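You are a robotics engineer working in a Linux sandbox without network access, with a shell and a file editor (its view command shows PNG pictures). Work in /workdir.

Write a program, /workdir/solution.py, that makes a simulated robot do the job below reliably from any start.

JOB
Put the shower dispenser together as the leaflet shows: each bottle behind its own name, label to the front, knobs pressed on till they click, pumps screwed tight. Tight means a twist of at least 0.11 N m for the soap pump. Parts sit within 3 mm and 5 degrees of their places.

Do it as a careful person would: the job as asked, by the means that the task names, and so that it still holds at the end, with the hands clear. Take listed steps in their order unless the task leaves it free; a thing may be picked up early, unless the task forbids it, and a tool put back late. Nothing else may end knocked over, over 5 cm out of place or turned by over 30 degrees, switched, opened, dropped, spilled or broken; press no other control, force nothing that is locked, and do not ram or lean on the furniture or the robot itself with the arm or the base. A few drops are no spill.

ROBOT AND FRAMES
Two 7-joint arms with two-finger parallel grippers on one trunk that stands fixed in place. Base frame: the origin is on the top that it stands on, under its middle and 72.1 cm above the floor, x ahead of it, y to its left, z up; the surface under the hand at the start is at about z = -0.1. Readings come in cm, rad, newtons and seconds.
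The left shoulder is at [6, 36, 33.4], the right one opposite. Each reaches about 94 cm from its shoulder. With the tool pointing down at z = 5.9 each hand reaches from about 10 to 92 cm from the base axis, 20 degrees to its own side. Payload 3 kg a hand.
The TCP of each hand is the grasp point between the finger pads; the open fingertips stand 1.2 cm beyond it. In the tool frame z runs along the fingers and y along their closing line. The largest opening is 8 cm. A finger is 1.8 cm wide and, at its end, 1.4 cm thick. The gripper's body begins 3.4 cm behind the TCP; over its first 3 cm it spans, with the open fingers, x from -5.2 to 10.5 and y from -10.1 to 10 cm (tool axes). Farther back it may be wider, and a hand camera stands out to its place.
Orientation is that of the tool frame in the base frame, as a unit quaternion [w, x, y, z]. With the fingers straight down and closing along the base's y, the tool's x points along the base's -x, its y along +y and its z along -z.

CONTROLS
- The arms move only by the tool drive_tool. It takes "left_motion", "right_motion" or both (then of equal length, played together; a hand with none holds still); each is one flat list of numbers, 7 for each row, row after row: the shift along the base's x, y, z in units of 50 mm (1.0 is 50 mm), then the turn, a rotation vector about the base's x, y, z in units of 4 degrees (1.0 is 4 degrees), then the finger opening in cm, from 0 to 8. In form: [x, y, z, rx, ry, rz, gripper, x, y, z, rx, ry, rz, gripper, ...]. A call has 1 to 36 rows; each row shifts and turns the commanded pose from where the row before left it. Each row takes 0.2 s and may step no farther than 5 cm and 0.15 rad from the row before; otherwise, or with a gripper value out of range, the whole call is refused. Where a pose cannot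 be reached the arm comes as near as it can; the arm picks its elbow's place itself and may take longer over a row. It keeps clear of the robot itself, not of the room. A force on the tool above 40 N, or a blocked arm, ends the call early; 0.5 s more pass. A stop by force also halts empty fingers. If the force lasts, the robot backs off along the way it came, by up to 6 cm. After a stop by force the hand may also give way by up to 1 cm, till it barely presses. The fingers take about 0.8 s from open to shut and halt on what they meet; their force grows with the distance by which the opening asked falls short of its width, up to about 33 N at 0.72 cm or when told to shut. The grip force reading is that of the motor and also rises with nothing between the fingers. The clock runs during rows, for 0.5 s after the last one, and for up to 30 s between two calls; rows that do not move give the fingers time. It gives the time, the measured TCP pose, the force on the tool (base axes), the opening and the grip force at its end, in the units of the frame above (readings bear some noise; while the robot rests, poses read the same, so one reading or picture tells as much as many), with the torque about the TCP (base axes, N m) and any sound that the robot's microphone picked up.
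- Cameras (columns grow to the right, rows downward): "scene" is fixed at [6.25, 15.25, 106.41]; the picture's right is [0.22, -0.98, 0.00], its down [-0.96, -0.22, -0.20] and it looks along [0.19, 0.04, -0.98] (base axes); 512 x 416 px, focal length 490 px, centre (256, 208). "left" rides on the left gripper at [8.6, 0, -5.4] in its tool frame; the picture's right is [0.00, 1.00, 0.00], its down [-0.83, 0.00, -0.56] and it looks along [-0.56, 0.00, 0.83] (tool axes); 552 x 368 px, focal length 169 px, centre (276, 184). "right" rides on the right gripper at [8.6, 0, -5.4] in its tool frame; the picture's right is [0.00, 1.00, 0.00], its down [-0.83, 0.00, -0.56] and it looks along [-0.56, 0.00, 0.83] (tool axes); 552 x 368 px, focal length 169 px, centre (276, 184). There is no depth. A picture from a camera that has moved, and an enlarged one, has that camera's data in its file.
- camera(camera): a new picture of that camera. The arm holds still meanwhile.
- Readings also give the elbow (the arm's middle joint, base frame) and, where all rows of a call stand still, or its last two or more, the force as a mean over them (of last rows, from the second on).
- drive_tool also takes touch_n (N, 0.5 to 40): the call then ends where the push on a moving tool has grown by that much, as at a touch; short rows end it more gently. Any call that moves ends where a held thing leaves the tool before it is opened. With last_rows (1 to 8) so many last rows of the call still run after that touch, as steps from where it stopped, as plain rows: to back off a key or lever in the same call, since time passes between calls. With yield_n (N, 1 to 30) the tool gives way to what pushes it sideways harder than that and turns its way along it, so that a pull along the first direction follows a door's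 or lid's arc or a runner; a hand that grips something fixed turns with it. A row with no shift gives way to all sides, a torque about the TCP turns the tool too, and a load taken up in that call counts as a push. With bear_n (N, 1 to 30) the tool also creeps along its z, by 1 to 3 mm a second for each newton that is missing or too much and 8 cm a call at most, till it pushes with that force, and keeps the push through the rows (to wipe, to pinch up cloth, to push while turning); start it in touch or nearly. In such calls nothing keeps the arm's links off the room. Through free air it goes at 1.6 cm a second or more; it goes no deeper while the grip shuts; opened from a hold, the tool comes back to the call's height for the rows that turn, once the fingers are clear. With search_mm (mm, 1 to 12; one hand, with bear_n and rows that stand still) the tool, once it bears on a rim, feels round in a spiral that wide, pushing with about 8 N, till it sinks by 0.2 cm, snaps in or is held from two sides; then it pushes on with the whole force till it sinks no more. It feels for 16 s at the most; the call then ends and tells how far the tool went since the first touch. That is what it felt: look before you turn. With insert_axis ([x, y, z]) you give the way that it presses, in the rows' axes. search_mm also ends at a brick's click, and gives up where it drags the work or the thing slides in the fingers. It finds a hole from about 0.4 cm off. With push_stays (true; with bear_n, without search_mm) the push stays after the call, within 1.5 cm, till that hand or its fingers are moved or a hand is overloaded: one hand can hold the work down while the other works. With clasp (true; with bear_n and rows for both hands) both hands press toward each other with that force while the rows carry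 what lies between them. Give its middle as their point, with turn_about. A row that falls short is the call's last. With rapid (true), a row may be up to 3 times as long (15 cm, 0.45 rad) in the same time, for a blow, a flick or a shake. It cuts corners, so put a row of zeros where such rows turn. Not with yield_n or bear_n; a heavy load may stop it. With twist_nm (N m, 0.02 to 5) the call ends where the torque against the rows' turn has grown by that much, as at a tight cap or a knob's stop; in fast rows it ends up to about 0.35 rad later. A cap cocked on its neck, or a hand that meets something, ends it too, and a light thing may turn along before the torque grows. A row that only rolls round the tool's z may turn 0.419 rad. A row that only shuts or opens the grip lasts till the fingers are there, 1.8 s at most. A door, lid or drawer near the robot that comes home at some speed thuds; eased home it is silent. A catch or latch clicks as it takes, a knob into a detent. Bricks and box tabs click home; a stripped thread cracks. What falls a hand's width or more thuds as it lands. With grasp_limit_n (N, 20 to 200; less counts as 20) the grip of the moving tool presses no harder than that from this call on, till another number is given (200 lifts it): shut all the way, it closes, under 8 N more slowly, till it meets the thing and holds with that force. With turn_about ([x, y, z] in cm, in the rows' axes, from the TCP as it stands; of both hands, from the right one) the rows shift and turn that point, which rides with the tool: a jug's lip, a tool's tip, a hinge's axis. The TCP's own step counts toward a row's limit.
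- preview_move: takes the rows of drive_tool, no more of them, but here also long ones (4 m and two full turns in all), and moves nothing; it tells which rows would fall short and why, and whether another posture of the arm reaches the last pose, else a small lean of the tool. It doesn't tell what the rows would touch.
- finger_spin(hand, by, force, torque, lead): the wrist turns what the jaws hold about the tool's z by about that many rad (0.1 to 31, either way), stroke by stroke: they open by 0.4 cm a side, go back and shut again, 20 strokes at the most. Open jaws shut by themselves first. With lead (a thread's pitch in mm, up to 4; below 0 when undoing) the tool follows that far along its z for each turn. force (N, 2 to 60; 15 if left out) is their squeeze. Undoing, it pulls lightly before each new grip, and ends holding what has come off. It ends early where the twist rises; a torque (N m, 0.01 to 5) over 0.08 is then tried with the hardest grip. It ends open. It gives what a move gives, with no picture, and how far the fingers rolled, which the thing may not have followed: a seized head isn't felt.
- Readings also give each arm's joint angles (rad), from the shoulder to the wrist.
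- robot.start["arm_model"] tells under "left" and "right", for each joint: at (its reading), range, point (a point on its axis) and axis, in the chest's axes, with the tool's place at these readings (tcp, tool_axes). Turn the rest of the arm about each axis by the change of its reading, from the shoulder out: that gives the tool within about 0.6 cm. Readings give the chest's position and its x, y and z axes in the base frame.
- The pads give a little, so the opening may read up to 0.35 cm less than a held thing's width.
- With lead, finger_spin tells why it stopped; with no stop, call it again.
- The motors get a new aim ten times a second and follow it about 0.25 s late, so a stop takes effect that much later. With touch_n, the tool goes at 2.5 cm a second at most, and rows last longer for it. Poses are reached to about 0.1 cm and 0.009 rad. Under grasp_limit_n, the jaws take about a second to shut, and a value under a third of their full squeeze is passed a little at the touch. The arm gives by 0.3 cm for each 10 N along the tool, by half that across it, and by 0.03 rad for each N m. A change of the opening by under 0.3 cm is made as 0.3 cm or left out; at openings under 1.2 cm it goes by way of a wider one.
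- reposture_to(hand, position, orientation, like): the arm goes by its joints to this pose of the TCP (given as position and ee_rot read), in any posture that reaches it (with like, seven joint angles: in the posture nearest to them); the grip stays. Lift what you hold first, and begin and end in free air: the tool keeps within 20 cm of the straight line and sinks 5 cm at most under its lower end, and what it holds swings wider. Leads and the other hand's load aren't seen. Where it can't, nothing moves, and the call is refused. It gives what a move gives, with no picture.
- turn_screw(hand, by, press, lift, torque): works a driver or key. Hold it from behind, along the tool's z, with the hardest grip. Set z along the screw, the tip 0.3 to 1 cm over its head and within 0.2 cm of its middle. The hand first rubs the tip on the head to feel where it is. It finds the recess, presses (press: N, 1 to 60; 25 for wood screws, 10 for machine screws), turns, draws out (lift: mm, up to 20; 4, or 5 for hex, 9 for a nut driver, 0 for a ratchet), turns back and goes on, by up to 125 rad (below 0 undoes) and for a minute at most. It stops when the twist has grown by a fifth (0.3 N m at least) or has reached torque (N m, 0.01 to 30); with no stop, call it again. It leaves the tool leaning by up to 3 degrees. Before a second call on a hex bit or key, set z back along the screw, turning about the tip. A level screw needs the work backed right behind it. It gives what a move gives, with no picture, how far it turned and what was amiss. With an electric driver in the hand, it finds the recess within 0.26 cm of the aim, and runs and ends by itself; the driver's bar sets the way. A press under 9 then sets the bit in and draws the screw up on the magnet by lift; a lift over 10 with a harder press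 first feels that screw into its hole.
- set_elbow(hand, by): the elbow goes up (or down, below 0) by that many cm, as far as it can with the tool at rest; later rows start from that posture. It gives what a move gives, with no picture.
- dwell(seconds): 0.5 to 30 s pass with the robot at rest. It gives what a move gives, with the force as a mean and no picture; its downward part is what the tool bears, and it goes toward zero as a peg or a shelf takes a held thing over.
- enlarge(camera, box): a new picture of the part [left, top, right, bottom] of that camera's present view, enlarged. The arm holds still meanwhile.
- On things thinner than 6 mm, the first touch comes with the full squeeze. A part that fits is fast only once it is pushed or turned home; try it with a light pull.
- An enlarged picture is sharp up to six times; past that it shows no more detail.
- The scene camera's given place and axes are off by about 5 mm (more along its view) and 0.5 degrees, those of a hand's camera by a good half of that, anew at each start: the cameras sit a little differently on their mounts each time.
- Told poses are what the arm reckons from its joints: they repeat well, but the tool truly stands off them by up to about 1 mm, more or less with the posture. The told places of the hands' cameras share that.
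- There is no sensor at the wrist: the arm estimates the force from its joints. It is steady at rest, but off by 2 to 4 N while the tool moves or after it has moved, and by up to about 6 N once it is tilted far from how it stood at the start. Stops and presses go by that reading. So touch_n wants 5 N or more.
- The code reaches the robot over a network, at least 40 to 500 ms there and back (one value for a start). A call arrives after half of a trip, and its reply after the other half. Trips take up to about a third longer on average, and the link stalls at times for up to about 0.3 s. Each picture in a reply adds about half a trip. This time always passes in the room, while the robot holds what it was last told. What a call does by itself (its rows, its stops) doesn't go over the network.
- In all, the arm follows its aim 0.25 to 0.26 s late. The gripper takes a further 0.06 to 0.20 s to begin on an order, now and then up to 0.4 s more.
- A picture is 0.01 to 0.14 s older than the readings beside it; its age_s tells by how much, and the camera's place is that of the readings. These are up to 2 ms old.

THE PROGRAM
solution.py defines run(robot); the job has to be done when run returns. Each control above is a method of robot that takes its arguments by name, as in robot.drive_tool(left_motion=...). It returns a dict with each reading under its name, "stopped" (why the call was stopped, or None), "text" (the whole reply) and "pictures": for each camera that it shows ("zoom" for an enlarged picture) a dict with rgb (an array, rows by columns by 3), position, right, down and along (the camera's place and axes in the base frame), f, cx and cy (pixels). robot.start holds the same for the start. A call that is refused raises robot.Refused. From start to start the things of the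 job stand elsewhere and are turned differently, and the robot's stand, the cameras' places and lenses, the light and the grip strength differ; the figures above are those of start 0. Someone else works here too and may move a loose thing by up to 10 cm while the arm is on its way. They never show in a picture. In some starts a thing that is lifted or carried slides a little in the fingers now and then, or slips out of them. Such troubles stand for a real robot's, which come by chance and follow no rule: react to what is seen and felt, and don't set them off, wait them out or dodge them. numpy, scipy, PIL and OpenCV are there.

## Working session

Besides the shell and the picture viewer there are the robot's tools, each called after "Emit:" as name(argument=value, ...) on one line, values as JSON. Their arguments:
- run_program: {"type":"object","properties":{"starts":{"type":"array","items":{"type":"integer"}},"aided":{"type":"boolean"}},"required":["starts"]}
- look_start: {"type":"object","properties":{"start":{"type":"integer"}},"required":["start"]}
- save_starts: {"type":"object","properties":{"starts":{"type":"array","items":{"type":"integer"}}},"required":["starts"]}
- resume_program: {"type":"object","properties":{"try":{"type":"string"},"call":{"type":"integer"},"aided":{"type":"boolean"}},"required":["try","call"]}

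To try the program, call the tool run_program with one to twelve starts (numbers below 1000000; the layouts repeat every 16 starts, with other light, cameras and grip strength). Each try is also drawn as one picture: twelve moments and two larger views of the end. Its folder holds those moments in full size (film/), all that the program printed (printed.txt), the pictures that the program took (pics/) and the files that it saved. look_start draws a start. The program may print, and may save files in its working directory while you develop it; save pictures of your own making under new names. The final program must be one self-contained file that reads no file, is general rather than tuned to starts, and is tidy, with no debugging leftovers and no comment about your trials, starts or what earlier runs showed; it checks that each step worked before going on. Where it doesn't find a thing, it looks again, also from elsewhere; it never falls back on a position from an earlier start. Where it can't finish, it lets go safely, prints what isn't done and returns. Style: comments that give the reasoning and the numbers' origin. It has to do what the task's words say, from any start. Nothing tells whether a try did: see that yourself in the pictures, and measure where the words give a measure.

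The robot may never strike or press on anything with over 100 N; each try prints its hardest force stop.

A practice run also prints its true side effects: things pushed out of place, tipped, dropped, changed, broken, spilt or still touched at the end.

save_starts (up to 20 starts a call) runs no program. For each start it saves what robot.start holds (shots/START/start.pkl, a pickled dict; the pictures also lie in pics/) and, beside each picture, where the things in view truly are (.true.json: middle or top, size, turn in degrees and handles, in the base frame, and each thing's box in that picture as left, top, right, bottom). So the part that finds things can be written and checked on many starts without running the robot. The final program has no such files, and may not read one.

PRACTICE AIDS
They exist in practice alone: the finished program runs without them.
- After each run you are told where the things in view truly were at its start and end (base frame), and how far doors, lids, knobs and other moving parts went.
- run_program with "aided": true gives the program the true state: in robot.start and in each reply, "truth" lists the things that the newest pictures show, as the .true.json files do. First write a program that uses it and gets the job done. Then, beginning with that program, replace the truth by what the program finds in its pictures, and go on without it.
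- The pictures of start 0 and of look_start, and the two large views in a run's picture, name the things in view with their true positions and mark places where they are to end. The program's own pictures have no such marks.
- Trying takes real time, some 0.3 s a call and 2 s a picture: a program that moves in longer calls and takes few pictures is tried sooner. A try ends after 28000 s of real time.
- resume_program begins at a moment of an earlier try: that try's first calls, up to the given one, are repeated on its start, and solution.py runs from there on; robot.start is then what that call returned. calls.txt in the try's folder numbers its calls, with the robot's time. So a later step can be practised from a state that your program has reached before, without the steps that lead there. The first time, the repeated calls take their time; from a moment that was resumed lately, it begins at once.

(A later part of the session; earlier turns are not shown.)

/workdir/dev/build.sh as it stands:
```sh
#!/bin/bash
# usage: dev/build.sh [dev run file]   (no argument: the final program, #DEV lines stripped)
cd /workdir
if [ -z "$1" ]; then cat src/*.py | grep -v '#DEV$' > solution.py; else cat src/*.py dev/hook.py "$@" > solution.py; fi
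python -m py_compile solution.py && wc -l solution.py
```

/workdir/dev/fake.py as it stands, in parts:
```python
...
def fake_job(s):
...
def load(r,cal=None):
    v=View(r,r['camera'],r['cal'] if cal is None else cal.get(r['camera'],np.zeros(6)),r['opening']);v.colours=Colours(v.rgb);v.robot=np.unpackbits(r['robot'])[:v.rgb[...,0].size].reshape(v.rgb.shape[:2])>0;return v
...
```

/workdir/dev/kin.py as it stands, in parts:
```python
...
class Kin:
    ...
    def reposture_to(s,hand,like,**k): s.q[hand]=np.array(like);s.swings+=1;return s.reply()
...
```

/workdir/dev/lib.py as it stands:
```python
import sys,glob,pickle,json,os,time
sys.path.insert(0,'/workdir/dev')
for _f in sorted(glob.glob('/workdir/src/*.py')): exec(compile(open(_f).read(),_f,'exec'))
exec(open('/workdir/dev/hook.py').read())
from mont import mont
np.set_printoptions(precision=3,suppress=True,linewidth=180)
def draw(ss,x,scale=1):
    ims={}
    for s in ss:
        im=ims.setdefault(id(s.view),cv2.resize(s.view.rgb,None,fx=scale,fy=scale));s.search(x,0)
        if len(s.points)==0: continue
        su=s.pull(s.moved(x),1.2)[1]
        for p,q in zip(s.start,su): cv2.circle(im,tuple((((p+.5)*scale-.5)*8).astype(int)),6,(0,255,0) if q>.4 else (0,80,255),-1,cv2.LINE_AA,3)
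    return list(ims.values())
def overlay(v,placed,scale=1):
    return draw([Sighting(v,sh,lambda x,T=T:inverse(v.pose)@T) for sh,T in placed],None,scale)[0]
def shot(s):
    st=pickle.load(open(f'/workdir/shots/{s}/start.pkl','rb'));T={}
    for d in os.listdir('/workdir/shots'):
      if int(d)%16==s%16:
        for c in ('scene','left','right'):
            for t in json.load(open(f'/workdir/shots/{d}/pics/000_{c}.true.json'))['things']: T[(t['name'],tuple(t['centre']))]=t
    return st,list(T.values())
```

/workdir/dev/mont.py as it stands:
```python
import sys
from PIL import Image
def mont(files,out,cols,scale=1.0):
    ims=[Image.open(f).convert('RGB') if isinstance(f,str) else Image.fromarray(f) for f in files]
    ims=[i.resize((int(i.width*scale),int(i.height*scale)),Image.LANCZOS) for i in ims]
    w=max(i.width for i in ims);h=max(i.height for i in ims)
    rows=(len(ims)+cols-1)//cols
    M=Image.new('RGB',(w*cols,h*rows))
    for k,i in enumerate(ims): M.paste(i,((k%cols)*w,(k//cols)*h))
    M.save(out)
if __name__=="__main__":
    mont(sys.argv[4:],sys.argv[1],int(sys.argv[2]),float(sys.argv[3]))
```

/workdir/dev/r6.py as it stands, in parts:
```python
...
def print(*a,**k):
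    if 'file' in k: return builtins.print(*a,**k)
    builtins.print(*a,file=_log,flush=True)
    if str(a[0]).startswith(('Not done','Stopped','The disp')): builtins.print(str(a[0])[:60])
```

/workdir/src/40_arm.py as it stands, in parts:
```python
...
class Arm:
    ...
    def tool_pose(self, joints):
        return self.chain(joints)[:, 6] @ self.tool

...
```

View /tmp/o.png

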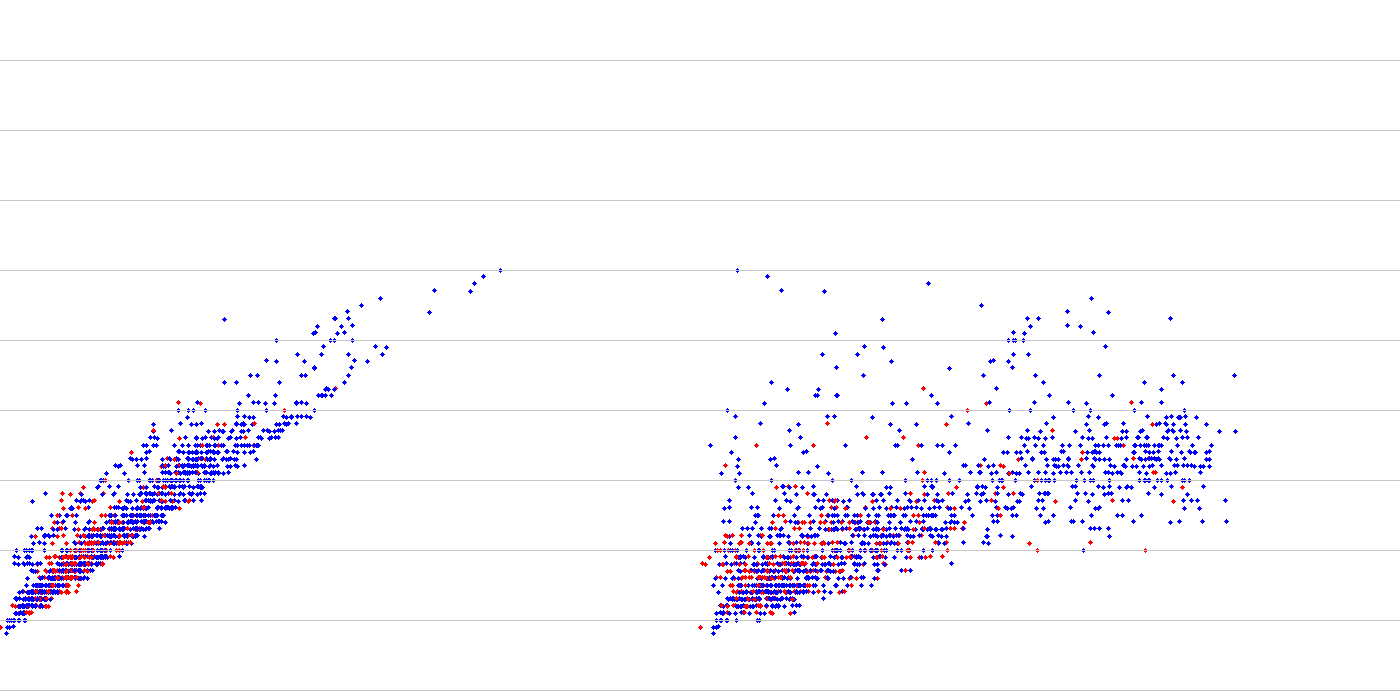

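```bash
cd /workdir/dev && cat > /tmp/a.py <<'EOF'
import pickle,numpy as np
np.set_printoptions(precision=2,suppress=True,linewidth=200)
rows=pickle.load(open('/tmp/rd.pkl','rb'));A=np.array([r[:9] for r in rows]);run=np.array([r[9] for r in rows])
res=A[:,0]-1.25*A[:,1]
for r in set(run): res[run==r]-=np.median(res[run==r])
print(np.percentile(res,[0,1,10,50,90,99,100]))
for k in np.argsort(-res)[:14]: print(round(res[k],2),A[k,1:7],*rows[k][9:])
EOF
python /tmp/a.py; grep -h "passed its limit" ../runs/0[3-9]*/trace.txt | cut -c1-60,120-420 | head -20; grep -l "passed its limit" ../runs/0[3-9]*/trace.txt
```

```text
[-0.57 -0.33 -0.19  0.    0.51  0.99  1.91]
1.91 [ 1.73  1.73 20.86  5.01  0.19  0.2 ] 041_start117 62 [ 0.35 -0.13  0.    1.84  0.    1.43 -0.  ] [-1.38 -0.42  1.15  1.82  0.38  1.5  -0.3 ] left
1.24 [ 2.13  2.13 48.9  13.54  0.14  0.1 ] 045_start203 1624 [-0.1  -1.61 -0.41  2.69 -0.36  2.07 -1.9 ] [ 2.03 -1.21 -0.66  2.99 -0.62  1.53 -3.08] right
1.19 [ 0.35  0.35 13.86  0.6   0.    0.  ] 045_start201 95 [ 0.7  -0.09  0.    2.15  0.    1.08 -0.  ] [ 0.7  -0.13  0.    1.84  0.    1.43 -0.  ] left
1.18 [ 1.45  1.45 50.31 10.88  0.28  0.  ] 047_start217 721 [ 0.79  0.58  0.04  1.35 -0.03  1.21 -1.36] [-0.02 -0.87  0.46  2.35  0.35  1.61 -0.4 ] left
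1.09 [ 1.73  1.73 67.28 14.04  0.19  0.  ] 044_start1015 101 [-0.02 -0.58  0.01  2.47  0.01  1.44  0.09] [-1.75 -0.44 -0.    2.14 -0.    1.44  0.  ] right
1.09 [ 1.58  1.58 70.53 14.16  0.    0.  ] 044_start1022 884 [-0.17 -0.49  0.1   2.45  0.05  1.18  0.04] [-1.75 -0.44 -0.    2.14  0.    1.44  0.  ] right
1.09 [ 1.82  1.82 77.71 14.64  0.1   0.1 ] 043_start1003 207 [-0.81 -0.26  0.3   2.26  0.09  1.21 -0.5 ] [1.01 0.2  0.01 2.28 0.08 0.74 0.56] right
1.09 [ 0.25  0.23 14.7   0.5   0.05  0.  ] 047_start210 1589 [-0.5  -0.01  0.05  1.94  0.16  1.22  1.42] [-0.27  0.12  0.05  1.9   0.21  1.09  1.67] right
1.06 [ 0.64  0.64 42.71  4.32  0.02 40.  ] 043_start1003 342 [ 0.64 -0.03  0.17  2.21  0.02  0.97 -0.5 ] [ 0.   -0.09  0.    2.15 -0.    1.08 -0.  ] left
1.05 [ 2.44  2.44 50.32 14.67  0.12  0.2 ] 045_start203 554 [-0.36 -1.62 -0.39  2.74 -0.33  2.04 -1.93] [ 2.08 -1.25 -0.7   2.99 -0.65  1.56 -3.03] right
1.04 [ 2.05  2.05 47.1  12.38  0.15  0.1 ] 045_start203 827 [-0.02 -1.54 -0.42  2.68 -0.35  2.   -1.83] [ 2.03 -1.21 -0.66  3.   -0.62  1.53 -3.07] right
1.02 [ 1.52  1.52 54.88 11.52  0.22  0.1 ] 047_start213 228 [-0.69 -0.32  0.71  2.19  0.17  1.16  0.49] [ 0.83 -1.04  0.68  2.96  0.41  1.17  1.53] right
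1.0 [ 1.44  1.44 73.37 13.66  0.01  0.  ] 045_start203 425 [-1.44 -0.41 -0.07  2.33 -0.03  1.22  0.02] [-0.   -0.13 -0.    1.84 -0.    1.43 -0.  ] right
0.99 [ 1.39  1.39 45.21 10.28  0.11  0.  ] 045_start206 460 [ 0.06 -0.93 -0.1   2.48 -0.08  1.52  0.31] [ 1.45 -1.43  0.33  2.82  0.17  1.71  1.49] right
91 154.4 drive_tool {'right_motion': ([0.0, 0.0, 0.0, 0.0, 0t_axis': [0.0, 0.0, -1.0]} -> [34.18, -24.47, 2.28] F [-1.1, -1.7, 0.1] M [0.07, -0.32, 0.07] w 0.23 24.3 the right tool went since the first touch: [-0.32, 0.31, 0.02] | stopped in row 4 (right hand): the force on the tool passed its limit at 40 N (the readings are from after the stop); the commande
295 464.9 reposture_to {'hand': 'right', 'position': [56.74,8, -3.55]} -> [35.46, -54.3, 10.73] F [-9.6, -0.8, 1.2] M [0.2, 0.62, -0.12] w 1.76 42.3 stopped (right hand): the force on the tool passed its limit at 60 N (the readings are from after the stop); the commanded pose is now the measured one
296 467.2 reposture_to {'hand': 'right', 'position': [49.77,.48, -3.55]} -> [37.3, -55.93, 12.51] F [0.5, -0.7, 0.5] M [0.08, -0.1, 0.09] w 1.76 42.2 stopped (right hand): the force on the tool passed its limit at 109 N (the readings are from after the stop); the commanded pose is now the measured one
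297 470.2 reposture_to {'hand': 'right', 'position': [45.33,48, -3.02]} -> [38.36, -54.48, 13.51] F [-4.3, -4.5, -2.3] M [-0.14, 0.03, -0.14] w 1.76 42.1 stopped (right hand): the force on the tool passed its limit at 70 N (the readings are from after the stop); the commanded pose is now the measured one
298 473.7 reposture_to {'hand': 'right', 'position': [49.73,48, -2.91]} -> [38.32, -54.44, 13.55] F [-3.5, -3.2, 0.7] M [-0.13, 0.21, -0.12] w 1.76 41.9 stopped (right hand): the force on the tool passed its limit at 48 N (the readings are from after the stop); the commanded pose is now the measured one
299 476.0 reposture_to {'hand': 'right', 'position': [45.11,.48, -3.13]} -> [38.31, -54.38, 13.5] F [-1.4, -2.3, -1.5] M [-0.07, 0.36, 0.0] w 1.76 41.9 stopped (right hand): the force on the tool passed its limit at 57 N (the readings are from after the stop); the commanded pose is now the measured one
300 479.9 reposture_to {'hand': 'right', 'position': [58.42,8, -3.55]} -> [38.36, -54.5, 13.53] F [-3.0, -1.6, -0.3] M [-0.01, 0.07, 0.06] w 1.76 42.2 stopped (right hand): the force on the tool passed its limit at 48 N (the readings are from after the stop); the commanded pose is now the measured one
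933 1506.1 drive_tool {'left_motion': ([-0.12, -0.04, -0.78, 1.1, 0.1] M [-0.17, 0.03, -0.01] w 5.21 26.1 stopped in row 2 (left hand): the force on the tool passed its limit at 40 N (the readings are from after the stop); the commanded pose is now the measured one
../runs/031_start19/trace.txt
../runs/032_start4/trace.txt
../runs/044_start1022/trace.txt
```

```bash
cd /workdir && cat > solution.py <<'EOF'
import numpy as np
A=([55.98,-45.51,46.58],[0.03,0.167,0.985,-0.026],[0.414,-0.243,-0.518,1.97,-0.182,1.33,0.278])
B=([42.95,-63.35,25.47],[0.192,-0.014,0.924,-0.33],[1.59,0.339,-2.349,2.628,-1.805,-0.003,1.082])
def run(robot):
    t=robot.start['t']
    for k in range(12):
        p,o,q=(B,A)[k%2]
        try: r=robot.reposture_to(hand='right',position=p,orientation=o,like=q)
        except robot.Refused as e: print('refused',str(e)[:300]);continue
        print(k,round(r['t']-t,1),r['right_position'],r['right_joint angles'],r['stopped'],[l[:200] for l in r['text'].split('\n') if not l.startswith(('left_','right_','chest','t:','truth'))]);t=r['t']
EOF
```

```text
(no output)
```

Emit:
resume_program(try="050_start2011", call=349, aided=true)

```text
start 2011: the program ran to its end; ended at 713 s after 12 calls; force stops 0; side effects: none; picture: runs/053_start2011/film.png
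truly, at the start (base frame, cm): dispenser caddy middle [35.6, -16.7, 5.7], turned -96.0 degrees; drip dish middle [18.8, -31.8, 0.5], turned -110.0 degrees; shampoo bottle middle [20.5, -1.0, 5.7], turned -90.0 degrees; conditioner bottle middle [34.8, 9.1, 5.7], turned -86.0 degrees; body wash bottle middle [28.0, 1.5, 5.7], turned -79.0 degrees; locking bar middle [43.1, 9.4, 1.0], turned -93.0 degrees; lock knob middle [28.3, -39.8, 0.7], turned -87.0 degrees; lock knob middle [26.5, -48.6, 0.7], turned -60.0 degrees; soap pump middle [40.8, -40.6, 7.0], turned -93.0 degrees; soap pump middle [40.4, -47.6, 7.0], turned -93.0 degrees; soap pump middle [40.1, -54.6, 7.0], turned -93.0 degrees; leaflet middle [56.0, -23.5, 13.0], turned -93.0 degrees
truly, at the end (base frame, cm): dispenser caddy middle [35.6, -16.7, 5.7], turned -96.0 degrees; drip dish middle [32.8, -16.4, 1.3], turned 84.0 degrees; shampoo bottle middle [38.6, -10.2, 6.5], turned -96.0 degrees; conditioner bottle middle [37.9, -17.0, 6.5], turned -96.0 degrees; body wash bottle middle [37.0, -23.8, 6.5], turned -96.0 degrees; locking bar middle [37.8, -16.9, 10.0], turned -97.0 degrees; lock knob middle [36.6, -27.7, 11.4], turned -88.0 degrees; lock knob middle [26.5, -48.6, 0.7], turned -60.0 degrees; soap pump middle [40.8, -40.6, 7.0], turned -93.0 degrees; soap pump middle [40.4, -47.6, 7.0], turned -93.0 degrees; soap pump middle [40.1, -54.6, 7.0], turned -93.0 degrees
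0 3.8 [42.99, -63.32, 25.44] [1.538, 0.354, -2.3, 2.62, -1.827, -0.026, 1.114] None []
1 4.1 [55.99, -45.5, 46.67] [0.426, -0.244, -0.527, 1.969, -0.187, 1.33, 0.286] None []
2 3.9 [42.99, -63.31, 25.45] [1.541, 0.354, -2.299, 2.62, -1.831, -0.019, 1.124] None []
3 3.9 [55.98, -45.44, 46.63] [0.412, -0.241, -0.517, 1.967, -0.182, 1.333, 0.283] None []
4 3.9 [42.99, -63.32, 25.49] [1.545, 0.351, -2.306, 2.618, -1.838, -0.024, 1.122] None []
5 3.9 [56.01, -45.48, 46.66] [0.408, -0.239, -0.515, 1.965, -0.176, 1.333, 0.276] None []
6 3.9 [42.97, -63.3, 25.52] [1.545, 0.354, -2.307, 2.62, -1.826, -0.026, 1.11] None []
7 4.0 [55.94, -45.5, 46.57] [0.414, -0.243, -0.518, 1.97, -0.18, 1.33, 0.276] None []
8 4.0 [42.92, -63.33, 25.4] [1.524, 0.36, -2.288, 2.623, -1.805, -0.035, 1.098] None []
9 4.0 [55.98, -45.46, 46.57] [0.417, -0.241, -0.522, 1.967, -0.18, 1.333, 0.279] None []
10 4.9 [42.95, -63.33, 25.46] [1.55, 0.349, -2.311, 2.618, -1.847, -0.021, 1.129] None []
11 3.9 [56.01, -45.47, 46.58] [0.412, -0.239, -0.517, 1.965, -0.18, 1.333, 0.276] None []
```

```bash
cd /workdir; grep POSTURE runs/0[3-9]*/log.txt | cut -c6-200 | head -40; cat runs/0[3-9]*/trace.txt | grep -c "reposture_to {"; grep -h REFUSED runs/04*/trace.txt | cut -c1-420 | head -12;  grep -h REFUSED runs/04*/trace.txt | wc -l
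```

```text
031_start1/log.txt:   POSTURE [ 2.1   0.   -0.86  2.52 -0.23  0.36 -1.78] [ 1.31  0.   -0.07  2.52 -0.24  0.36 -1.77]
031_start17/log.txt:   POSTURE [ 1.86  0.02 -0.86  2.37 -0.33  1.17 -0.82] [ 1.18  0.01 -0.18  2.37 -0.34  1.17 -0.81]
031_start9/log.txt:   POSTURE [ 0.47 -1.17  0.33  2.14  0.59  2.47 -2.55] [ 1.36 -1.01  0.08  2.23  0.46  2.09 -1.9 ]
032_start0/log.txt:   POSTURE [-1.96 -0.    1.29  2.62  1.26  1.73 -2.65] [-1.61 -0.    0.94  2.62  1.26  1.73 -2.65]
032_start0/log.txt:   POSTURE [ 1.55 -0.01 -0.68  2.36 -0.94  1.15 -0.88] [ 0.74 -0.    0.13  2.36 -0.94  1.15 -0.88]
032_start12/log.txt:   POSTURE [ 0.04 -0.03 -0.01  1.99 -0.1   1.36 -0.47] [ 0.39 -0.04 -0.36  2.   -0.11  1.35 -0.46]
032_start12/log.txt:   POSTURE [-0.   -1.63 -0.35  2.72 -0.28  2.05 -1.67] [-0.32 -1.53 -0.27  2.73 -0.2   1.97 -1.97]
032_start2/log.txt:   POSTURE [-0.84 -0.   -0.01  1.94 -0.08  1.38 -0.41] [-0.45 -0.   -0.39  1.95 -0.09  1.38 -0.41]
032_start2/log.txt:   POSTURE [ 1.3  -0.03  0.01  2.35  0.18  0.67 -0.72] [ 0.99 -0.03  0.33  2.35  0.19  0.67 -0.73]
032_start2/log.txt:   POSTURE [ 0.08 -1.59 -0.26  2.56 -0.2   2.21 -1.89] [-0.49 -1.47 -0.17  2.58 -0.12  2.12 -2.43]
032_start2/log.txt:   POSTURE [-0.84 -0.   -0.01  1.94 -0.08  1.38 -0.41] [-0.46 -0.   -0.39  1.95 -0.08  1.38 -0.41]
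032_start2/log.txt:   POSTURE [ 0.19  0.03 -0.03  2.24 -0.26  0.86  1.57] [-0.21  0.03  0.38  2.24 -0.28  0.87  1.58]
032_start2/log.txt:   POSTURE [-0.84 -0.   -0.01  1.94 -0.08  1.38 -0.41] [-0.45  0.   -0.4   1.94 -0.09  1.38 -0.41]
032_start2/log.txt:   POSTURE [-0.1   0.01 -0.05  1.84 -0.05  1.49 -0.24] [ 0.31  0.01 -0.46  1.83 -0.04  1.5  -0.25]
032_start2/log.txt:   POSTURE [-0.84 -0.   -0.01  1.94 -0.08  1.38 -0.41] [-0.46 -0.   -0.39  1.95 -0.09  1.38 -0.41]
032_start2/log.txt:   POSTURE [-0.84 -0.   -0.01  1.94 -0.08  1.38 -0.41] [-0.47 -0.   -0.38  1.95 -0.08  1.38 -0.41]
032_start2/log.txt:   POSTURE [ 1.04 -0.03  0.01  1.98  0.08  1.38  0.39] [ 0.72 -0.03  0.33  1.98  0.09  1.38  0.39]
032_start2/log.txt:   POSTURE [ 1.04 -0.03  0.01  1.98  0.08  1.38  0.39] [ 0.69 -0.03  0.35  1.98  0.09  1.38  0.39]
032_start2/log.txt:   POSTURE [ 1.04 -0.03  0.01  1.98  0.08  1.38  0.39] [ 0.62 -0.03  0.42  1.98  0.1   1.38  0.39]
032_start4/log.txt:   POSTURE [-1.39  0.74  1.11  1.9   2.4  -0.48 -3.55] [-1.76  0.71  1.13  2.31  2.7  -0.59 -3.59]
032_start4/log.txt:   POSTURE [-1.86  0.49  1.61  2.26  2.18 -0.48 -3.55] [-1.72  0.61  1.15  2.29  2.68 -0.58 -3.66]
032_start4/log.txt:   POSTURE [-1.17  0.19  1.5   2.35  2.76 -0.48 -3.02] [-1.65  0.56  1.16  2.3   2.66 -0.59 -3.57]
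032_start4/log.txt:   POSTURE [-0.3   0.29  0.71  2.16  2.76 -0.48 -2.91] [-1.6   0.52  1.11  2.29  2.71 -0.58 -3.6 ]
032_start4/log.txt:   POSTURE [-1.44  0.27  1.84  2.35  2.76 -0.48 -3.13] [-1.6   0.51  1.11  2.3   2.7  -0.58 -3.58]
032_start4/log.txt:   POSTURE [-0.72  0.3   0.98  2.01  2.68 -0.48 -3.55] [-1.58  0.51  1.11  2.3   2.67 -0.59 -3.56]
033_start22/log.txt:   POSTURE [0.9  0.02 0.02 1.77 0.14 1.61 0.49] [0.49 0.02 0.44 1.77 0.13 1.61 0.5 ]
033_start25/log.txt:   POSTURE [ 0.5  -1.11  1.04  1.56  0.63  1.43  0.51] [ 0.8  -0.61  1.24  1.59 -0.01  1.28  0.89]
034_start25/log.txt:   POSTURE [ 0.42 -1.58  0.35  2.68 -0.61  2.2  -1.3 ] [ 0.82 -1.44  0.27  2.63 -0.62  2.43 -0.95]
035_start28/log.txt:   POSTURE [-0.57  0.03  0.71  1.86  0.88  1.16 -0.38] [-0.26  0.03  0.39  1.85  0.89  1.17 -0.38]
035_start37/log.txt:   POSTURE [-0.51 -0.02  0.81  2.4   0.17  1.    1.56] [-0.15 -0.01  0.45  2.4   0.17  1.    1.57]
035_start37/log.txt:   POSTURE [ 0.48 -0.01  0.12  2.33  0.09  1.17  0.91] [ 0.08 -0.02  0.52  2.33  0.1   1.17  0.91]
039_start103/log.txt:   POSTURE [-0.59  0.02  0.02  1.96  0.1   1.34  0.47] [-1.1   0.03  0.53  1.96  0.09  1.33  0.48]
039_start106/log.txt:   POSTURE [ 1.34 -0.01 -0.    2.57  0.12  0.65  0.7 ] [ 0.9  -0.01  0.44  2.57  0.12  0.65  0.69]
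041_start113/log.txt:   POSTURE [ 1.05 -0.01  0.    2.46 -0.    0.69  0.93] [ 0.69 -0.01  0.37  2.46  0.01  0.69  0.92]
041_start114/log.txt:   POSTURE [ 1.2   0.01 -0.    2.56  0.1   0.66  0.56] [0.8  0.   0.39 2.56 0.09 0.66 0.56]
041_start121/log.txt:   POSTURE [ 0.83 -1.48  0.57  2.49  0.54  1.91 -0.39] [ 1.19 -1.28  0.5   2.53  0.38  1.75 -0.11]
041_start127/log.txt:   POSTURE [ 1.37  0.01 -0.    2.55  0.12  0.65  0.72] [1.07 0.01 0.3  2.55 0.11 0.65 0.73]
044_start1012/log.txt:   POSTURE [ 0.26 -1.21  0.15  2.33  0.16  2.02 -0.1 ] [ 0.58 -1.13  0.05  2.34  0.03  1.92  0.19]
044_start1014/log.txt:   POSTURE [0.89 0.03 0.02 1.76 0.13 1.62 0.46] [0.47 0.03 0.44 1.76 0.12 1.62 0.47]
044_start1022/log.txt:   POSTURE [ 0.83  0.03  0.    2.42 -0.01  1.73  0.  ] [ 0.49  0.03  0.34  2.42 -0.01  1.73  0.01]
12117
    96 reposture_to [-1.326, -0.311, 0.672, 2.71, 2.63, -0.36, -2.321] REFUSED it found no way there; nothing moved {'hand': 'right', 'position': [45.72, -72.96, 37.88], 'like': [-0.67, -0.26, 0.0, 2.47, 1.25, 0.19, -2.11]}
    394 reposture_to [-0.267, -0.464, 0.113, 2.981, 2.159, -0.194, -2.377] REFUSED it found no way there; nothing moved {'hand': 'right', 'position': [41.17, -47.43, 22.16], 'like': [-0.27, -0.46, 0.06, 2.98, 1.08, 0.23, -2.85]}
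    565 reposture_to [0.298, -0.6, -0.487, 2.922, 2.604, -0.461, 0.272] REFUSED it found no way there; nothing moved {'hand': 'right', 'position': [44.13, -39.66, 22.98], 'like': [0.71, -0.57, -0.69, 2.93, 1.38, -0.1, 0.39]}
    63 reposture_to [-0.302, -0.401, 0.667, 2.89, 2.402, -0.438, -0.574] REFUSED it found no way there; nothing moved {'hand': 'right', 'position': [51.34, -27.56, 30.49], 'like': [0.08, -0.37, 0.26, 2.74, 1.17, 0.08, -0.39]}
    39 reposture_to [1.41, -1.524, -1.227, 3.009, -0.984, 1.646, 1.26] REFUSED it found no way there; nothing moved {'hand': 'right', 'position': [25.95, -45.77, 21.34], 'like': [0.49, -0.91, -1.0, 2.85, -0.59, 1.48, -0.58]}
    112 reposture_to [1.37, -0.574, 0.042, 1.688, 0.023, 2.03, -0.126] REFUSED it found no way there; nothing moved {'hand': 'left', 'position': [-3.05, -15.21, 48.0], 'like': [1.75, -0.13, 0.0, 1.84, -0.0, 1.43, -0.0]}
    113 reposture_to [1.496, -0.354, 0.068, 1.765, 0.026, 1.731, -0.077] REFUSED it found no way there; nothing moved {'hand': 'left', 'position': [-3.05, -15.21, 48.0], 'like': [1.75, -0.13, 0.0, 1.84, -0.0, 1.43, -0.0]}
    114 reposture_to [1.511, -0.244, 0.127, 1.805, 0.035, 1.583, -0.058] REFUSED it found no way there; nothing moved {'hand': 'left', 'position': [-3.05, -15.21, 48.0], 'like': [1.75, -0.13, 0.0, 1.84, -0.0, 1.43, -0.0]}
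    115 reposture_to [1.522, -0.187, 0.159, 1.82, 0.033, 1.511, -0.04] REFUSED it found no way there; nothing moved {'hand': 'left', 'position': [-3.05, -15.21, 48.0], 'like': [1.75, -0.13, 0.0, 1.84, -0.0, 1.43, -0.0]}
    118 reposture_to [0.278, 0.024, 0.578, 2.101, 0.187, 1.772, -2.264] REFUSED it found no way there; nothing moved {'hand': 'right', 'position': [24.57, -7.35, 33.52], 'like': [0.86, -0.51, 0.02, 2.55, 0.22, 1.33, -2.46]}
    119 reposture_to [0.564, -0.244, 0.307, 2.321, 0.204, 1.555, -2.36] REFUSED it found no way there; nothing moved {'hand': 'right', 'position': [24.57, -7.35, 33.52], 'like': [0.86, -0.51, 0.02, 2.55, 0.22, 1.33, -2.46]}
    120 reposture_to [0.716, -0.379, 0.161, 2.433, 0.213, 1.443, -2.407] REFUSED it found no way there; nothing moved {'hand': 'right', 'position': [24.57, -7.35, 33.52], 'like': [0.86, -0.51, 0.02, 2.55, 0.22, 1.33, -2.46]}
101
```

```bash
cd /workdir && cat > dev/r9.py <<'EOF'
def run(robot):
    st=pickle.load(open('/workdir/shots/11/start.pkl','rb'));arm=Arm({**st,**{k:v for k,v in robot.start.items() if k in('arm_model',)}},'right')
    q0=np.array([0.414,-0.243,-0.518,1.97,-0.182,1.33,0.278]);q1=np.array([1.62,0.33,-2.38,2.63,-1.79,0.01,1.06])
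    t=robot.start['t']
    for n,reps in ((4,10),(1,24)):
        out=[]
        for k in range(2*reps):
            a,b=((q0,q1),(q1,q0))[k%2]
            for q in np.linspace(a,b,n+1)[1:]:
                T=arm.tool_pose(q)[0]
                try: r=robot.reposture_to(hand='right',position=T[:3,3].tolist(),like=q.tolist(),orientation=np.roll(Rotation.from_matrix(T[:3,:3]).as_quat(),1).tolist())
                except robot.Refused as e: out.append('R');continue
                out.append(f"{r['t']-t:.1f}");t=r['t']
                if r['stopped'] or np.abs(q-r['right_joint angles']).max()>.3:
                    out.append(str((r['right_position'],r['right_joint angles'],(r['stopped'] or '')[:75])))
        builtins.print(n,' '.join(out))
EOF
dev/build.sh dev/r9.py
```

```text
3080 solution.py
```

Emit:
resume_program(try="050_start2011", call=349, aided=true)

```text
start 2011: the program ran to its end; ended at 1001 s after 128 calls; force stops 0; side effects: none; picture: runs/054_start2011/film.png
truly, at the start (base frame, cm): dispenser caddy middle [35.6, -16.7, 5.7], turned -96.0 degrees; drip dish middle [18.8, -31.8, 0.5], turned -110.0 degrees; shampoo bottle middle [20.5, -1.0, 5.7], turned -90.0 degrees; conditioner bottle middle [34.8, 9.1, 5.7], turned -86.0 degrees; body wash bottle middle [28.0, 1.5, 5.7], turned -79.0 degrees; locking bar middle [43.1, 9.4, 1.0], turned -93.0 degrees; lock knob middle [28.3, -39.8, 0.7], turned -87.0 degrees; lock knob middle [26.5, -48.6, 0.7], turned -60.0 degrees; soap pump middle [40.8, -40.6, 7.0], turned -93.0 degrees; soap pump middle [40.4, -47.6, 7.0], turned -93.0 degrees; soap pump middle [40.1, -54.6, 7.0], turned -93.0 degrees; leaflet middle [56.0, -23.5, 13.0], turned -93.0 degrees
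truly, at the end (base frame, cm): dispenser caddy middle [35.6, -16.7, 5.7], turned -96.0 degrees; drip dish middle [32.8, -16.4, 1.3], turned 84.0 degrees; shampoo bottle middle [38.6, -10.2, 6.5], turned -96.0 degrees; conditioner bottle middle [37.9, -17.0, 6.5], turned -96.0 degrees; body wash bottle middle [37.0, -23.8, 6.5], turned -96.0 degrees; locking bar middle [37.8, -16.9, 10.0], turned -97.0 degrees; lock knob middle [36.6, -27.7, 11.4], turned -88.0 degrees; lock knob middle [26.5, -48.6, 0.7], turned -60.0 degrees; soap pump middle [40.8, -40.6, 7.0], turned -93.0 degrees; soap pump middle [40.4, -47.6, 7.0], turned -93.0 degrees; soap pump middle [40.1, -54.6, 7.0], turned -93.0 degrees
4 1.6 1.9 1.8 1.8 1.8 1.7 1.8 1.7 1.7 1.8 1.8 1.8 1.8 1.7 1.8 1.7 1.7 1.8 1.7 1.8 1.8 1.7 1.8 1.7 1.7 1.7 1.8 1.8 1.8 1.8 1.7 1.7 1.7 1.8 1.8 1.7 1.8 1.8 1.7 1.8 1.7 1.7 1.8 1.8 1.7 1.8 1.8 1.6 1.7 1.8 1.7 1.8 1.8 1.8 1.8 1.7 1.7 1.7 1.8 1.8 1.7 1.9 1.7 1.7 1.7 1.8 1.7 1.8 1.8 1.8 1.8 1.6 1.8 1.8 1.8 1.8 1.7 1.8 1.8 1.7
1 4.0 3.9 3.9 4.1 3.9 5.1 4.0 3.9 3.9 3.9 4.1 4.2 4.2 3.9 4.0 3.9 3.9 4.0 4.4 4.0 3.9 4.1 4.0 4.1 4.6 3.9 3.9 4.5 4.1 4.1 3.9 3.9 3.9 4.1 3.9 4.0 4.0 4.0 4.0 4.2 3.9 3.9 3.9 4.0 4.0 3.9 4.7 4.3
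```

```bash
cd /workdir/dev && cat > /tmp/a.py <<'EOF'
import pickle,numpy as np,cv2
np.set_printoptions(precision=2,suppress=True,linewidth=200)
rows=pickle.load(open('/tmp/rd.pkl','rb'));A=np.array([r[:9] for r in rows]);run=np.array([r[9] for r in rows])
res=A[:,0]-1.25*A[:,1]
for r in set(run): res[run==r]-=np.percentile(res[run==r],25)
im=np.full((900,1400,3),255,np.uint8);rng=np.random.default_rng(0)
for n,(col,sc) in enumerate(((4,40),(1,160),(5,500),(3,8))):
    x0,y0=700*(n%2),450*(n//2)+380
    for k in range(5): cv2.line(im,(x0,y0-k*80),(x0+680,y0-k*80),(200,200,200))
    for r,e in zip(A,res): cv2.circle(im,(x0+int(r[col]*sc),int(y0-160*(e+rng.uniform(-.04,.04)))),2,(0,0,255) if r[6]>8 else (255,0,0),-1)
    cv2.putText(im,['dev 0-17cm','dq 0-4.3','tilt 0-1.4','length 0-85'][n],(x0+10,y0-350),0,.7,(0,0,0))
cv2.imwrite('/tmp/o.png',im)
EOF
python /tmp/a.py
```

```text
(no output)
```

View /tmp/o.png

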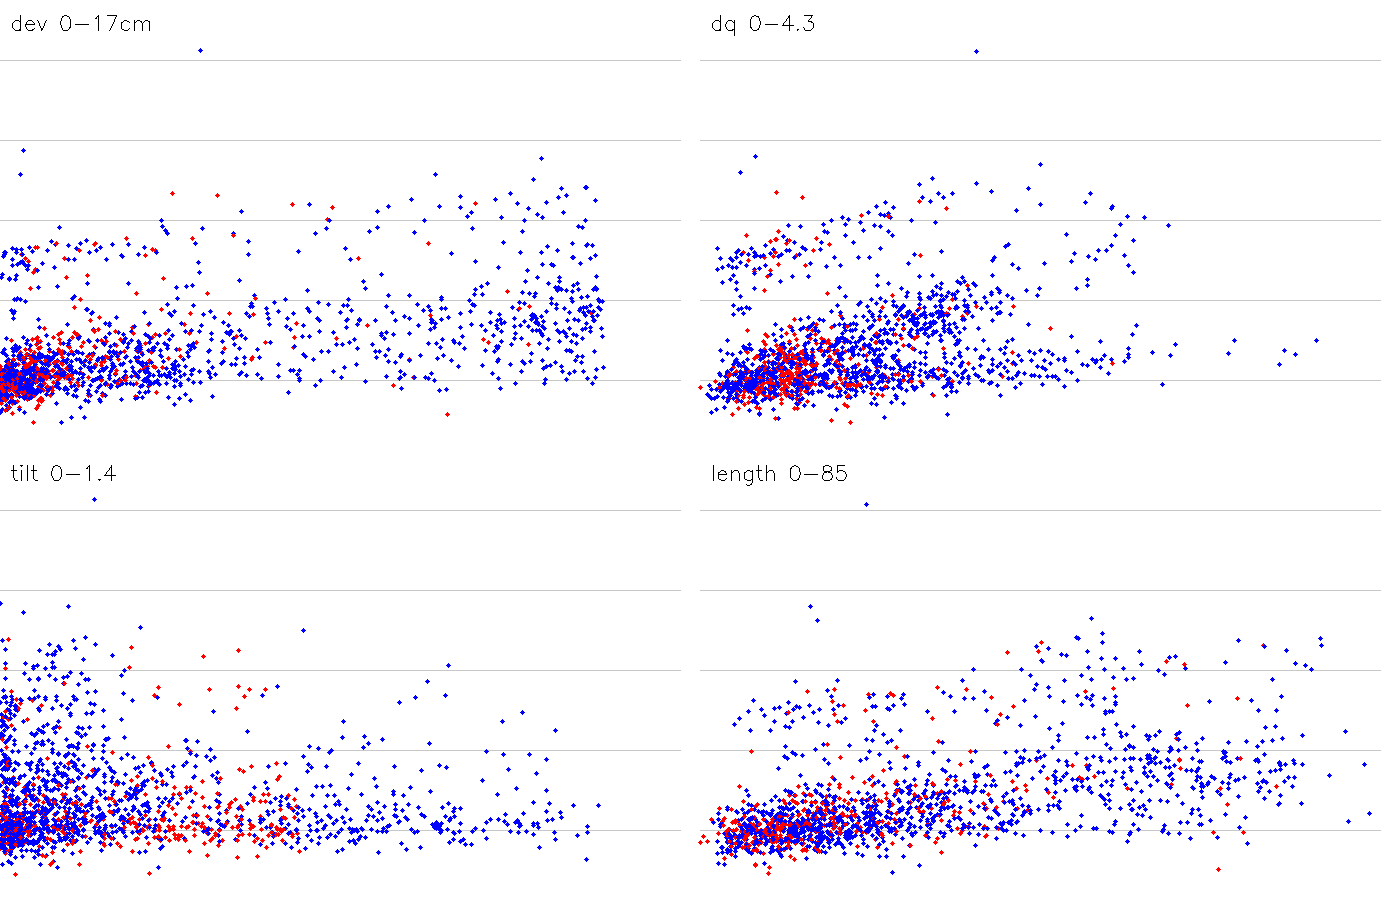

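```bash
cd /workdir && python dev/mont.py /tmp/o.png 2 1.3 runs/050_start2011/pics/{396_left,398_scene}.png; python -c "
import json
for f in ('386_zoom','396_left','406_right','409_zoom','427_zoom'): print(f,{k:v for k,v in json.load(open('runs/050_start2011/pics/'+f+'.json')).items() if k in('position','along')})"; ls runs/050_start2011/film
```

```text
386_zoom {'position': [26.6, -22.58, 24.8], 'along': [0.3494, -0.1728, -0.9209]}
396_left {'position': [35.57, -16.65, 27.9], 'along': [0.3284, -0.2104, -0.9208]}
406_right {'position': [33.85, -49.78, 22.99], 'along': [-0.4439, 0.0459, -0.8949]}
409_zoom {'position': [35.08, -49.72, 9.15], 'along': [-0.5586, 0.0744, -0.8261]}
427_zoom {'position': [44.89, -12.23, 20.07], 'along': [-0.3845, 0.3914, -0.8361]}
00_0s.png
01_42s.png
02_90s.png
03_146s.png
04_217s.png
05_313s.png
06_394s.png
07_536s.png
08_718s.png
09_935s.png
10_1041s.png
11_1197s.png
```

View /tmp/o.png

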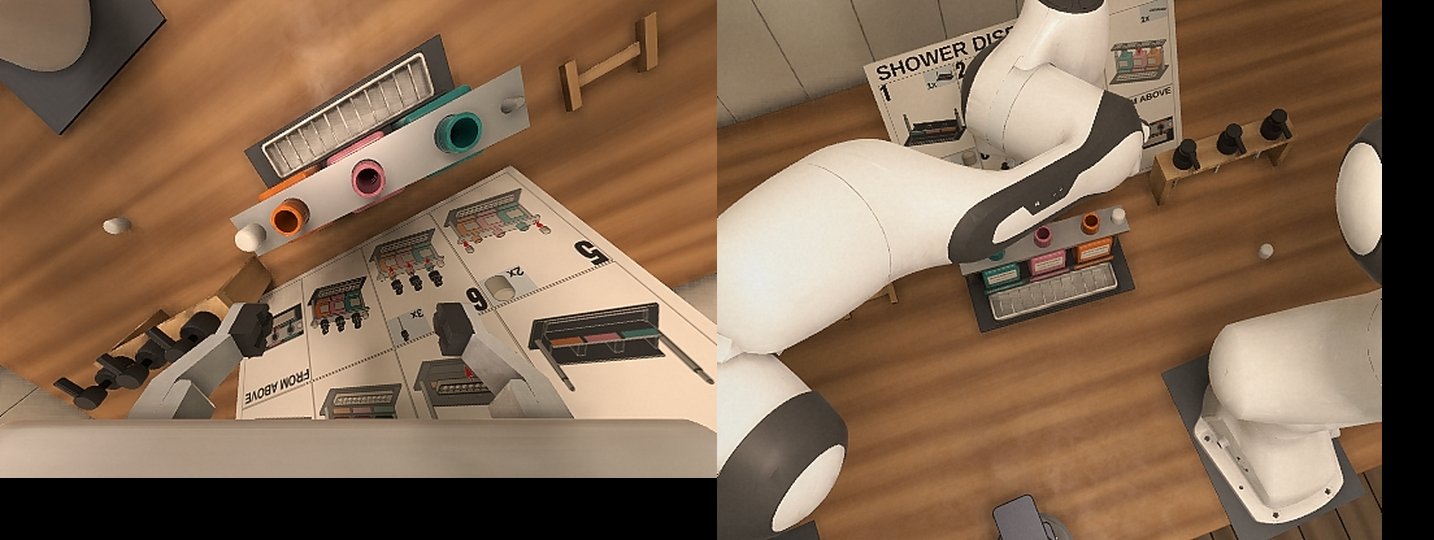

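```bash
cd /workdir && cat > solution.py <<'EOF'
def run(robot):
    s=robot.start
    print('\n'.join(l[:300] for l in s['text'].split('\n') if not l.startswith(('truth','chest')) and not any(w in l[:22] for w in('_ft_','grip','grasp','elbow'))))
EOF
sed -n 345,356p runs/050_start2011/calls.txt; tail -8 runs/052_start2011/calls.txt
```

```text
345 655.1 s dwell
346 655.4 s enlarge
347 656.2 s enlarge
348 662.1 s reposture_to
349 665.0 s reposture_to
350 667.3 s reposture_to
351 671.6 s drive_tool
352 675.0 s reposture_to
353 677.9 s reposture_to
354 679.2 s dwell
355 679.5 s camera
356 680.0 s enlarge
346 655.4 s enlarge
347 656.2 s enlarge
348 662.1 s reposture_to
349 665.0 s reposture_to
350 668.9 s reposture_to
351 669.2 s camera
352 669.7 s camera
353 670.1 s camera
```

Emit:
resume_program(try="050_start2011", call=351)

```text
start 2011: the program ran to its end; ended at 673 s after 0 calls; force stops 0; side effects: none; picture: runs/055_start2011/film.png
truly, at the start (base frame, cm): dispenser caddy middle [35.6, -16.7, 5.7], turned -96.0 degrees; drip dish middle [18.8, -31.8, 0.5], turned -110.0 degrees; shampoo bottle middle [20.5, -1.0, 5.7], turned -90.0 degrees; conditioner bottle middle [34.8, 9.1, 5.7], turned -86.0 degrees; body wash bottle middle [28.0, 1.5, 5.7], turned -79.0 degrees; locking bar middle [43.1, 9.4, 1.0], turned -93.0 degrees; lock knob middle [28.3, -39.8, 0.7], turned -87.0 degrees; lock knob middle [26.5, -48.6, 0.7], turned -60.0 degrees; soap pump middle [40.8, -40.6, 7.0], turned -93.0 degrees; soap pump middle [40.4, -47.6, 7.0], turned -93.0 degrees; soap pump middle [40.1, -54.6, 7.0], turned -93.0 degrees; leaflet middle [56.0, -23.5, 13.0], turned -93.0 degrees
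truly, at the end (base frame, cm): dispenser caddy middle [35.6, -16.7, 5.7], turned -96.0 degrees; drip dish middle [32.8, -16.4, 1.3], turned 84.0 degrees; shampoo bottle middle [38.6, -10.2, 6.5], turned -96.0 degrees; conditioner bottle middle [37.9, -17.0, 6.5], turned -96.0 degrees; body wash bottle middle [37.0, -23.8, 6.5], turned -96.0 degrees; locking bar middle [37.8, -16.9, 10.0], turned -97.0 degrees; lock knob middle [36.6, -27.7, 11.4], turned -88.0 degrees; lock knob middle [26.5, -48.6, 0.7], turned -60.0 degrees; soap pump middle [40.8, -40.6, 7.0], turned -93.0 degrees; soap pump middle [40.4, -47.6, 7.0], turned -93.0 degrees; soap pump middle [40.1, -54.6, 7.0], turned -93.0 degrees
t: 673.2
left_position: [54.83, 18.18, 33.95]
left_ee_rot: [0.0, 0.175, 0.985, 0.0]
left_joint angles: [0.281, -0.087, 0.066, 2.152, 0.007, 1.077, -0.009]
right_position: [43.01, -63.39, 34.01]
right_ee_rot: [0.191, -0.013, 0.924, -0.33]
right_joint angles: [2.152, 0.501, -2.845, 2.773, -0.808, 0.152, 0.058]
right joints allow a turn about the tool's z of: [3.491, -3.665]
```

Emit:
resume_program(try="050_start2011", call=352)

```text
start 2011: the program ran to its end; ended at 679 s after 0 calls; force stops 0; side effects: none; picture: runs/056_start2011/film.png
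truly, at the start (base frame, cm): dispenser caddy middle [35.6, -16.7, 5.7], turned -96.0 degrees; drip dish middle [18.8, -31.8, 0.5], turned -110.0 degrees; shampoo bottle middle [20.5, -1.0, 5.7], turned -90.0 degrees; conditioner bottle middle [34.8, 9.1, 5.7], turned -86.0 degrees; body wash bottle middle [28.0, 1.5, 5.7], turned -79.0 degrees; locking bar middle [43.1, 9.4, 1.0], turned -93.0 degrees; lock knob middle [28.3, -39.8, 0.7], turned -87.0 degrees; lock knob middle [26.5, -48.6, 0.7], turned -60.0 degrees; soap pump middle [40.8, -40.6, 7.0], turned -93.0 degrees; soap pump middle [40.4, -47.6, 7.0], turned -93.0 degrees; soap pump middle [40.1, -54.6, 7.0], turned -93.0 degrees; leaflet middle [56.0, -23.5, 13.0], turned -93.0 degrees
truly, at the end (base frame, cm): dispenser caddy middle [35.6, -16.7, 5.7], turned -96.0 degrees; drip dish middle [32.8, -16.4, 1.3], turned 84.0 degrees; shampoo bottle middle [38.6, -10.2, 6.5], turned -96.0 degrees; conditioner bottle middle [37.9, -17.0, 6.5], turned -96.0 degrees; body wash bottle middle [37.0, -23.8, 6.5], turned -96.0 degrees; locking bar middle [37.8, -16.9, 10.0], turned -97.0 degrees; lock knob middle [36.6, -27.7, 11.4], turned -88.0 degrees; lock knob middle [26.5, -48.6, 0.7], turned -60.0 degrees; soap pump middle [40.8, -40.6, 7.0], turned -93.0 degrees; soap pump middle [40.4, -47.6, 7.0], turned -93.0 degrees; soap pump middle [40.1, -54.6, 7.0], turned -93.0 degrees
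t: 679.1
left_position: [54.83, 18.19, 33.95]
left_ee_rot: [0.0, 0.175, 0.985, 0.0]
left_joint angles: [0.281, -0.087, 0.066, 2.152, 0.007, 1.077, -0.009]
right_position: [54.85, -53.75, 48.04]
right_ee_rot: [-0.001, 0.175, 0.985, 0.0]
right_joint angles: [-0.316, -0.131, -0.03, 1.838, -0.003, 1.436, 0.005]
```

```bash
cd /workdir && python - <<'EOF'
s=open('dev/r9.py').read()
s=s.replace("((4,10),(1,24))","((1,150),)").replace("[1.62,0.33,-2.38,2.63,-1.79,0.01,1.06]","[1.64,0.325,-2.398,2.636,-1.783,0.02,1.05]")
s=s.replace("builtins.print(n,' '.join(out))","import collections;builtins.print(n,sorted(collections.Counter(out).items()))")
open('dev/r9.py','w').write(s)
EOF
dev/build.sh dev/r9.py
```

```text
3080 solution.py
```

Emit:
resume_program(try="050_start2011", call=349)

```text
start 2011: the program ran to its end; ended at 1874 s after 300 calls; force stops 0; side effects: none; picture: runs/057_start2011/film.png
truly, at the start (base frame, cm): dispenser caddy middle [35.6, -16.7, 5.7], turned -96.0 degrees; drip dish middle [18.8, -31.8, 0.5], turned -110.0 degrees; shampoo bottle middle [20.5, -1.0, 5.7], turned -90.0 degrees; conditioner bottle middle [34.8, 9.1, 5.7], turned -86.0 degrees; body wash bottle middle [28.0, 1.5, 5.7], turned -79.0 degrees; locking bar middle [43.1, 9.4, 1.0], turned -93.0 degrees; lock knob middle [28.3, -39.8, 0.7], turned -87.0 degrees; lock knob middle [26.5, -48.6, 0.7], turned -60.0 degrees; soap pump middle [40.8, -40.6, 7.0], turned -93.0 degrees; soap pump middle [40.4, -47.6, 7.0], turned -93.0 degrees; soap pump middle [40.1, -54.6, 7.0], turned -93.0 degrees; leaflet middle [56.0, -23.5, 13.0], turned -93.0 degrees
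truly, at the end (base frame, cm): dispenser caddy middle [35.6, -16.7, 5.7], turned -96.0 degrees; drip dish middle [32.8, -16.4, 1.3], turned 84.0 degrees; shampoo bottle middle [38.6, -10.2, 6.5], turned -96.0 degrees; conditioner bottle middle [37.9, -17.0, 6.5], turned -96.0 degrees; body wash bottle middle [37.0, -23.8, 6.5], turned -96.0 degrees; locking bar middle [37.8, -16.9, 10.0], turned -97.0 degrees; lock knob middle [36.6, -27.7, 11.4], turned -88.0 degrees; lock knob middle [26.5, -48.6, 0.7], turned -60.0 degrees; soap pump middle [40.8, -40.6, 7.0], turned -93.0 degrees; soap pump middle [40.4, -47.6, 7.0], turned -93.0 degrees; soap pump middle [40.1, -54.6, 7.0], turned -93.0 degrees
1 [('3.9', 82), ('4.0', 149), ('4.1', 29), ('4.2', 17), ('4.3', 6), ('4.4', 8), ('4.5', 6), ('5.0', 1), ('5.1', 2)]
```

```bash
cd /workdir/dev && cat > /tmp/a.py <<'EOF'
from fake import *
j=fake_job(11);rows=pickle.load(open('/tmp/rd.pkl','rb'))
def n(arm,a,b,dv,dq):
    T=arm.tool_pose(np.linspace(a,b,20));tips=T[:,:3,3]
    dev=np.linalg.norm(tips-np.linspace(tips[0],tips[-1],20),axis=1).max()
    tl=np.linalg.norm(np.diff(T[:,2,:3],axis=0),axis=1).sum()
    if tl>.6 or dev>dv or np.abs(b-a)[1:6].max()>dq: return n(arm,a,(a+b)/2,dv,dq)+n(arm,(a+b)/2,b,dv,dq)
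    return 1
for dv,dq in((8,.8),(6,.6),(5,.6),(4,.5)): print(dv,dq,np.mean([n(j.body.arms[r[13]],r[11],r[12],dv,dq) for r in rows[::3]]))
EOF
PYTHONPATH=$PYTHONPATH:. python /tmp/a.py
```

```text
8 0.8 1.4736842105263157
6 0.6 1.6842105263157894
5 0.6 1.6917293233082706
4 0.5 1.9642857142857142
```

```bash
cd /workdir/dev && grep -n "tilting" ../src/60_body.py; cat ed.py
```

```text
39:    BUMP = 12.0             # N: twice what the force estimate may be off by in a tilting move
287:            tilting = np.linalg.norm(np.diff(poses[:, 2, :3], axis=0), axis=1).sum()
288:            if tilting > (0.6 if self.load[hand] else 1.2):
def sub(f,a,b,n=1):
    import glob
    f=glob.glob(f'/workdir/src/{f}*')[0] if f[0].isdigit() else f
    s=open(f).read(); assert a in s,(f,a); open(f,'w').write(s.replace(a,b) if n==0 else s.replace(a,b,n))
def cut(f,a,b,new):
    """replace from a up to (not including) b; b=None: to the end"""
    import glob
    f=glob.glob(f'/workdir/src/{f}*')[0]
    s=open(f).read(); i=s.index(a); k=len(s) if b is None else s.index(b,i+1); open(f,'w').write(s[:i]+new+s[k:])
```

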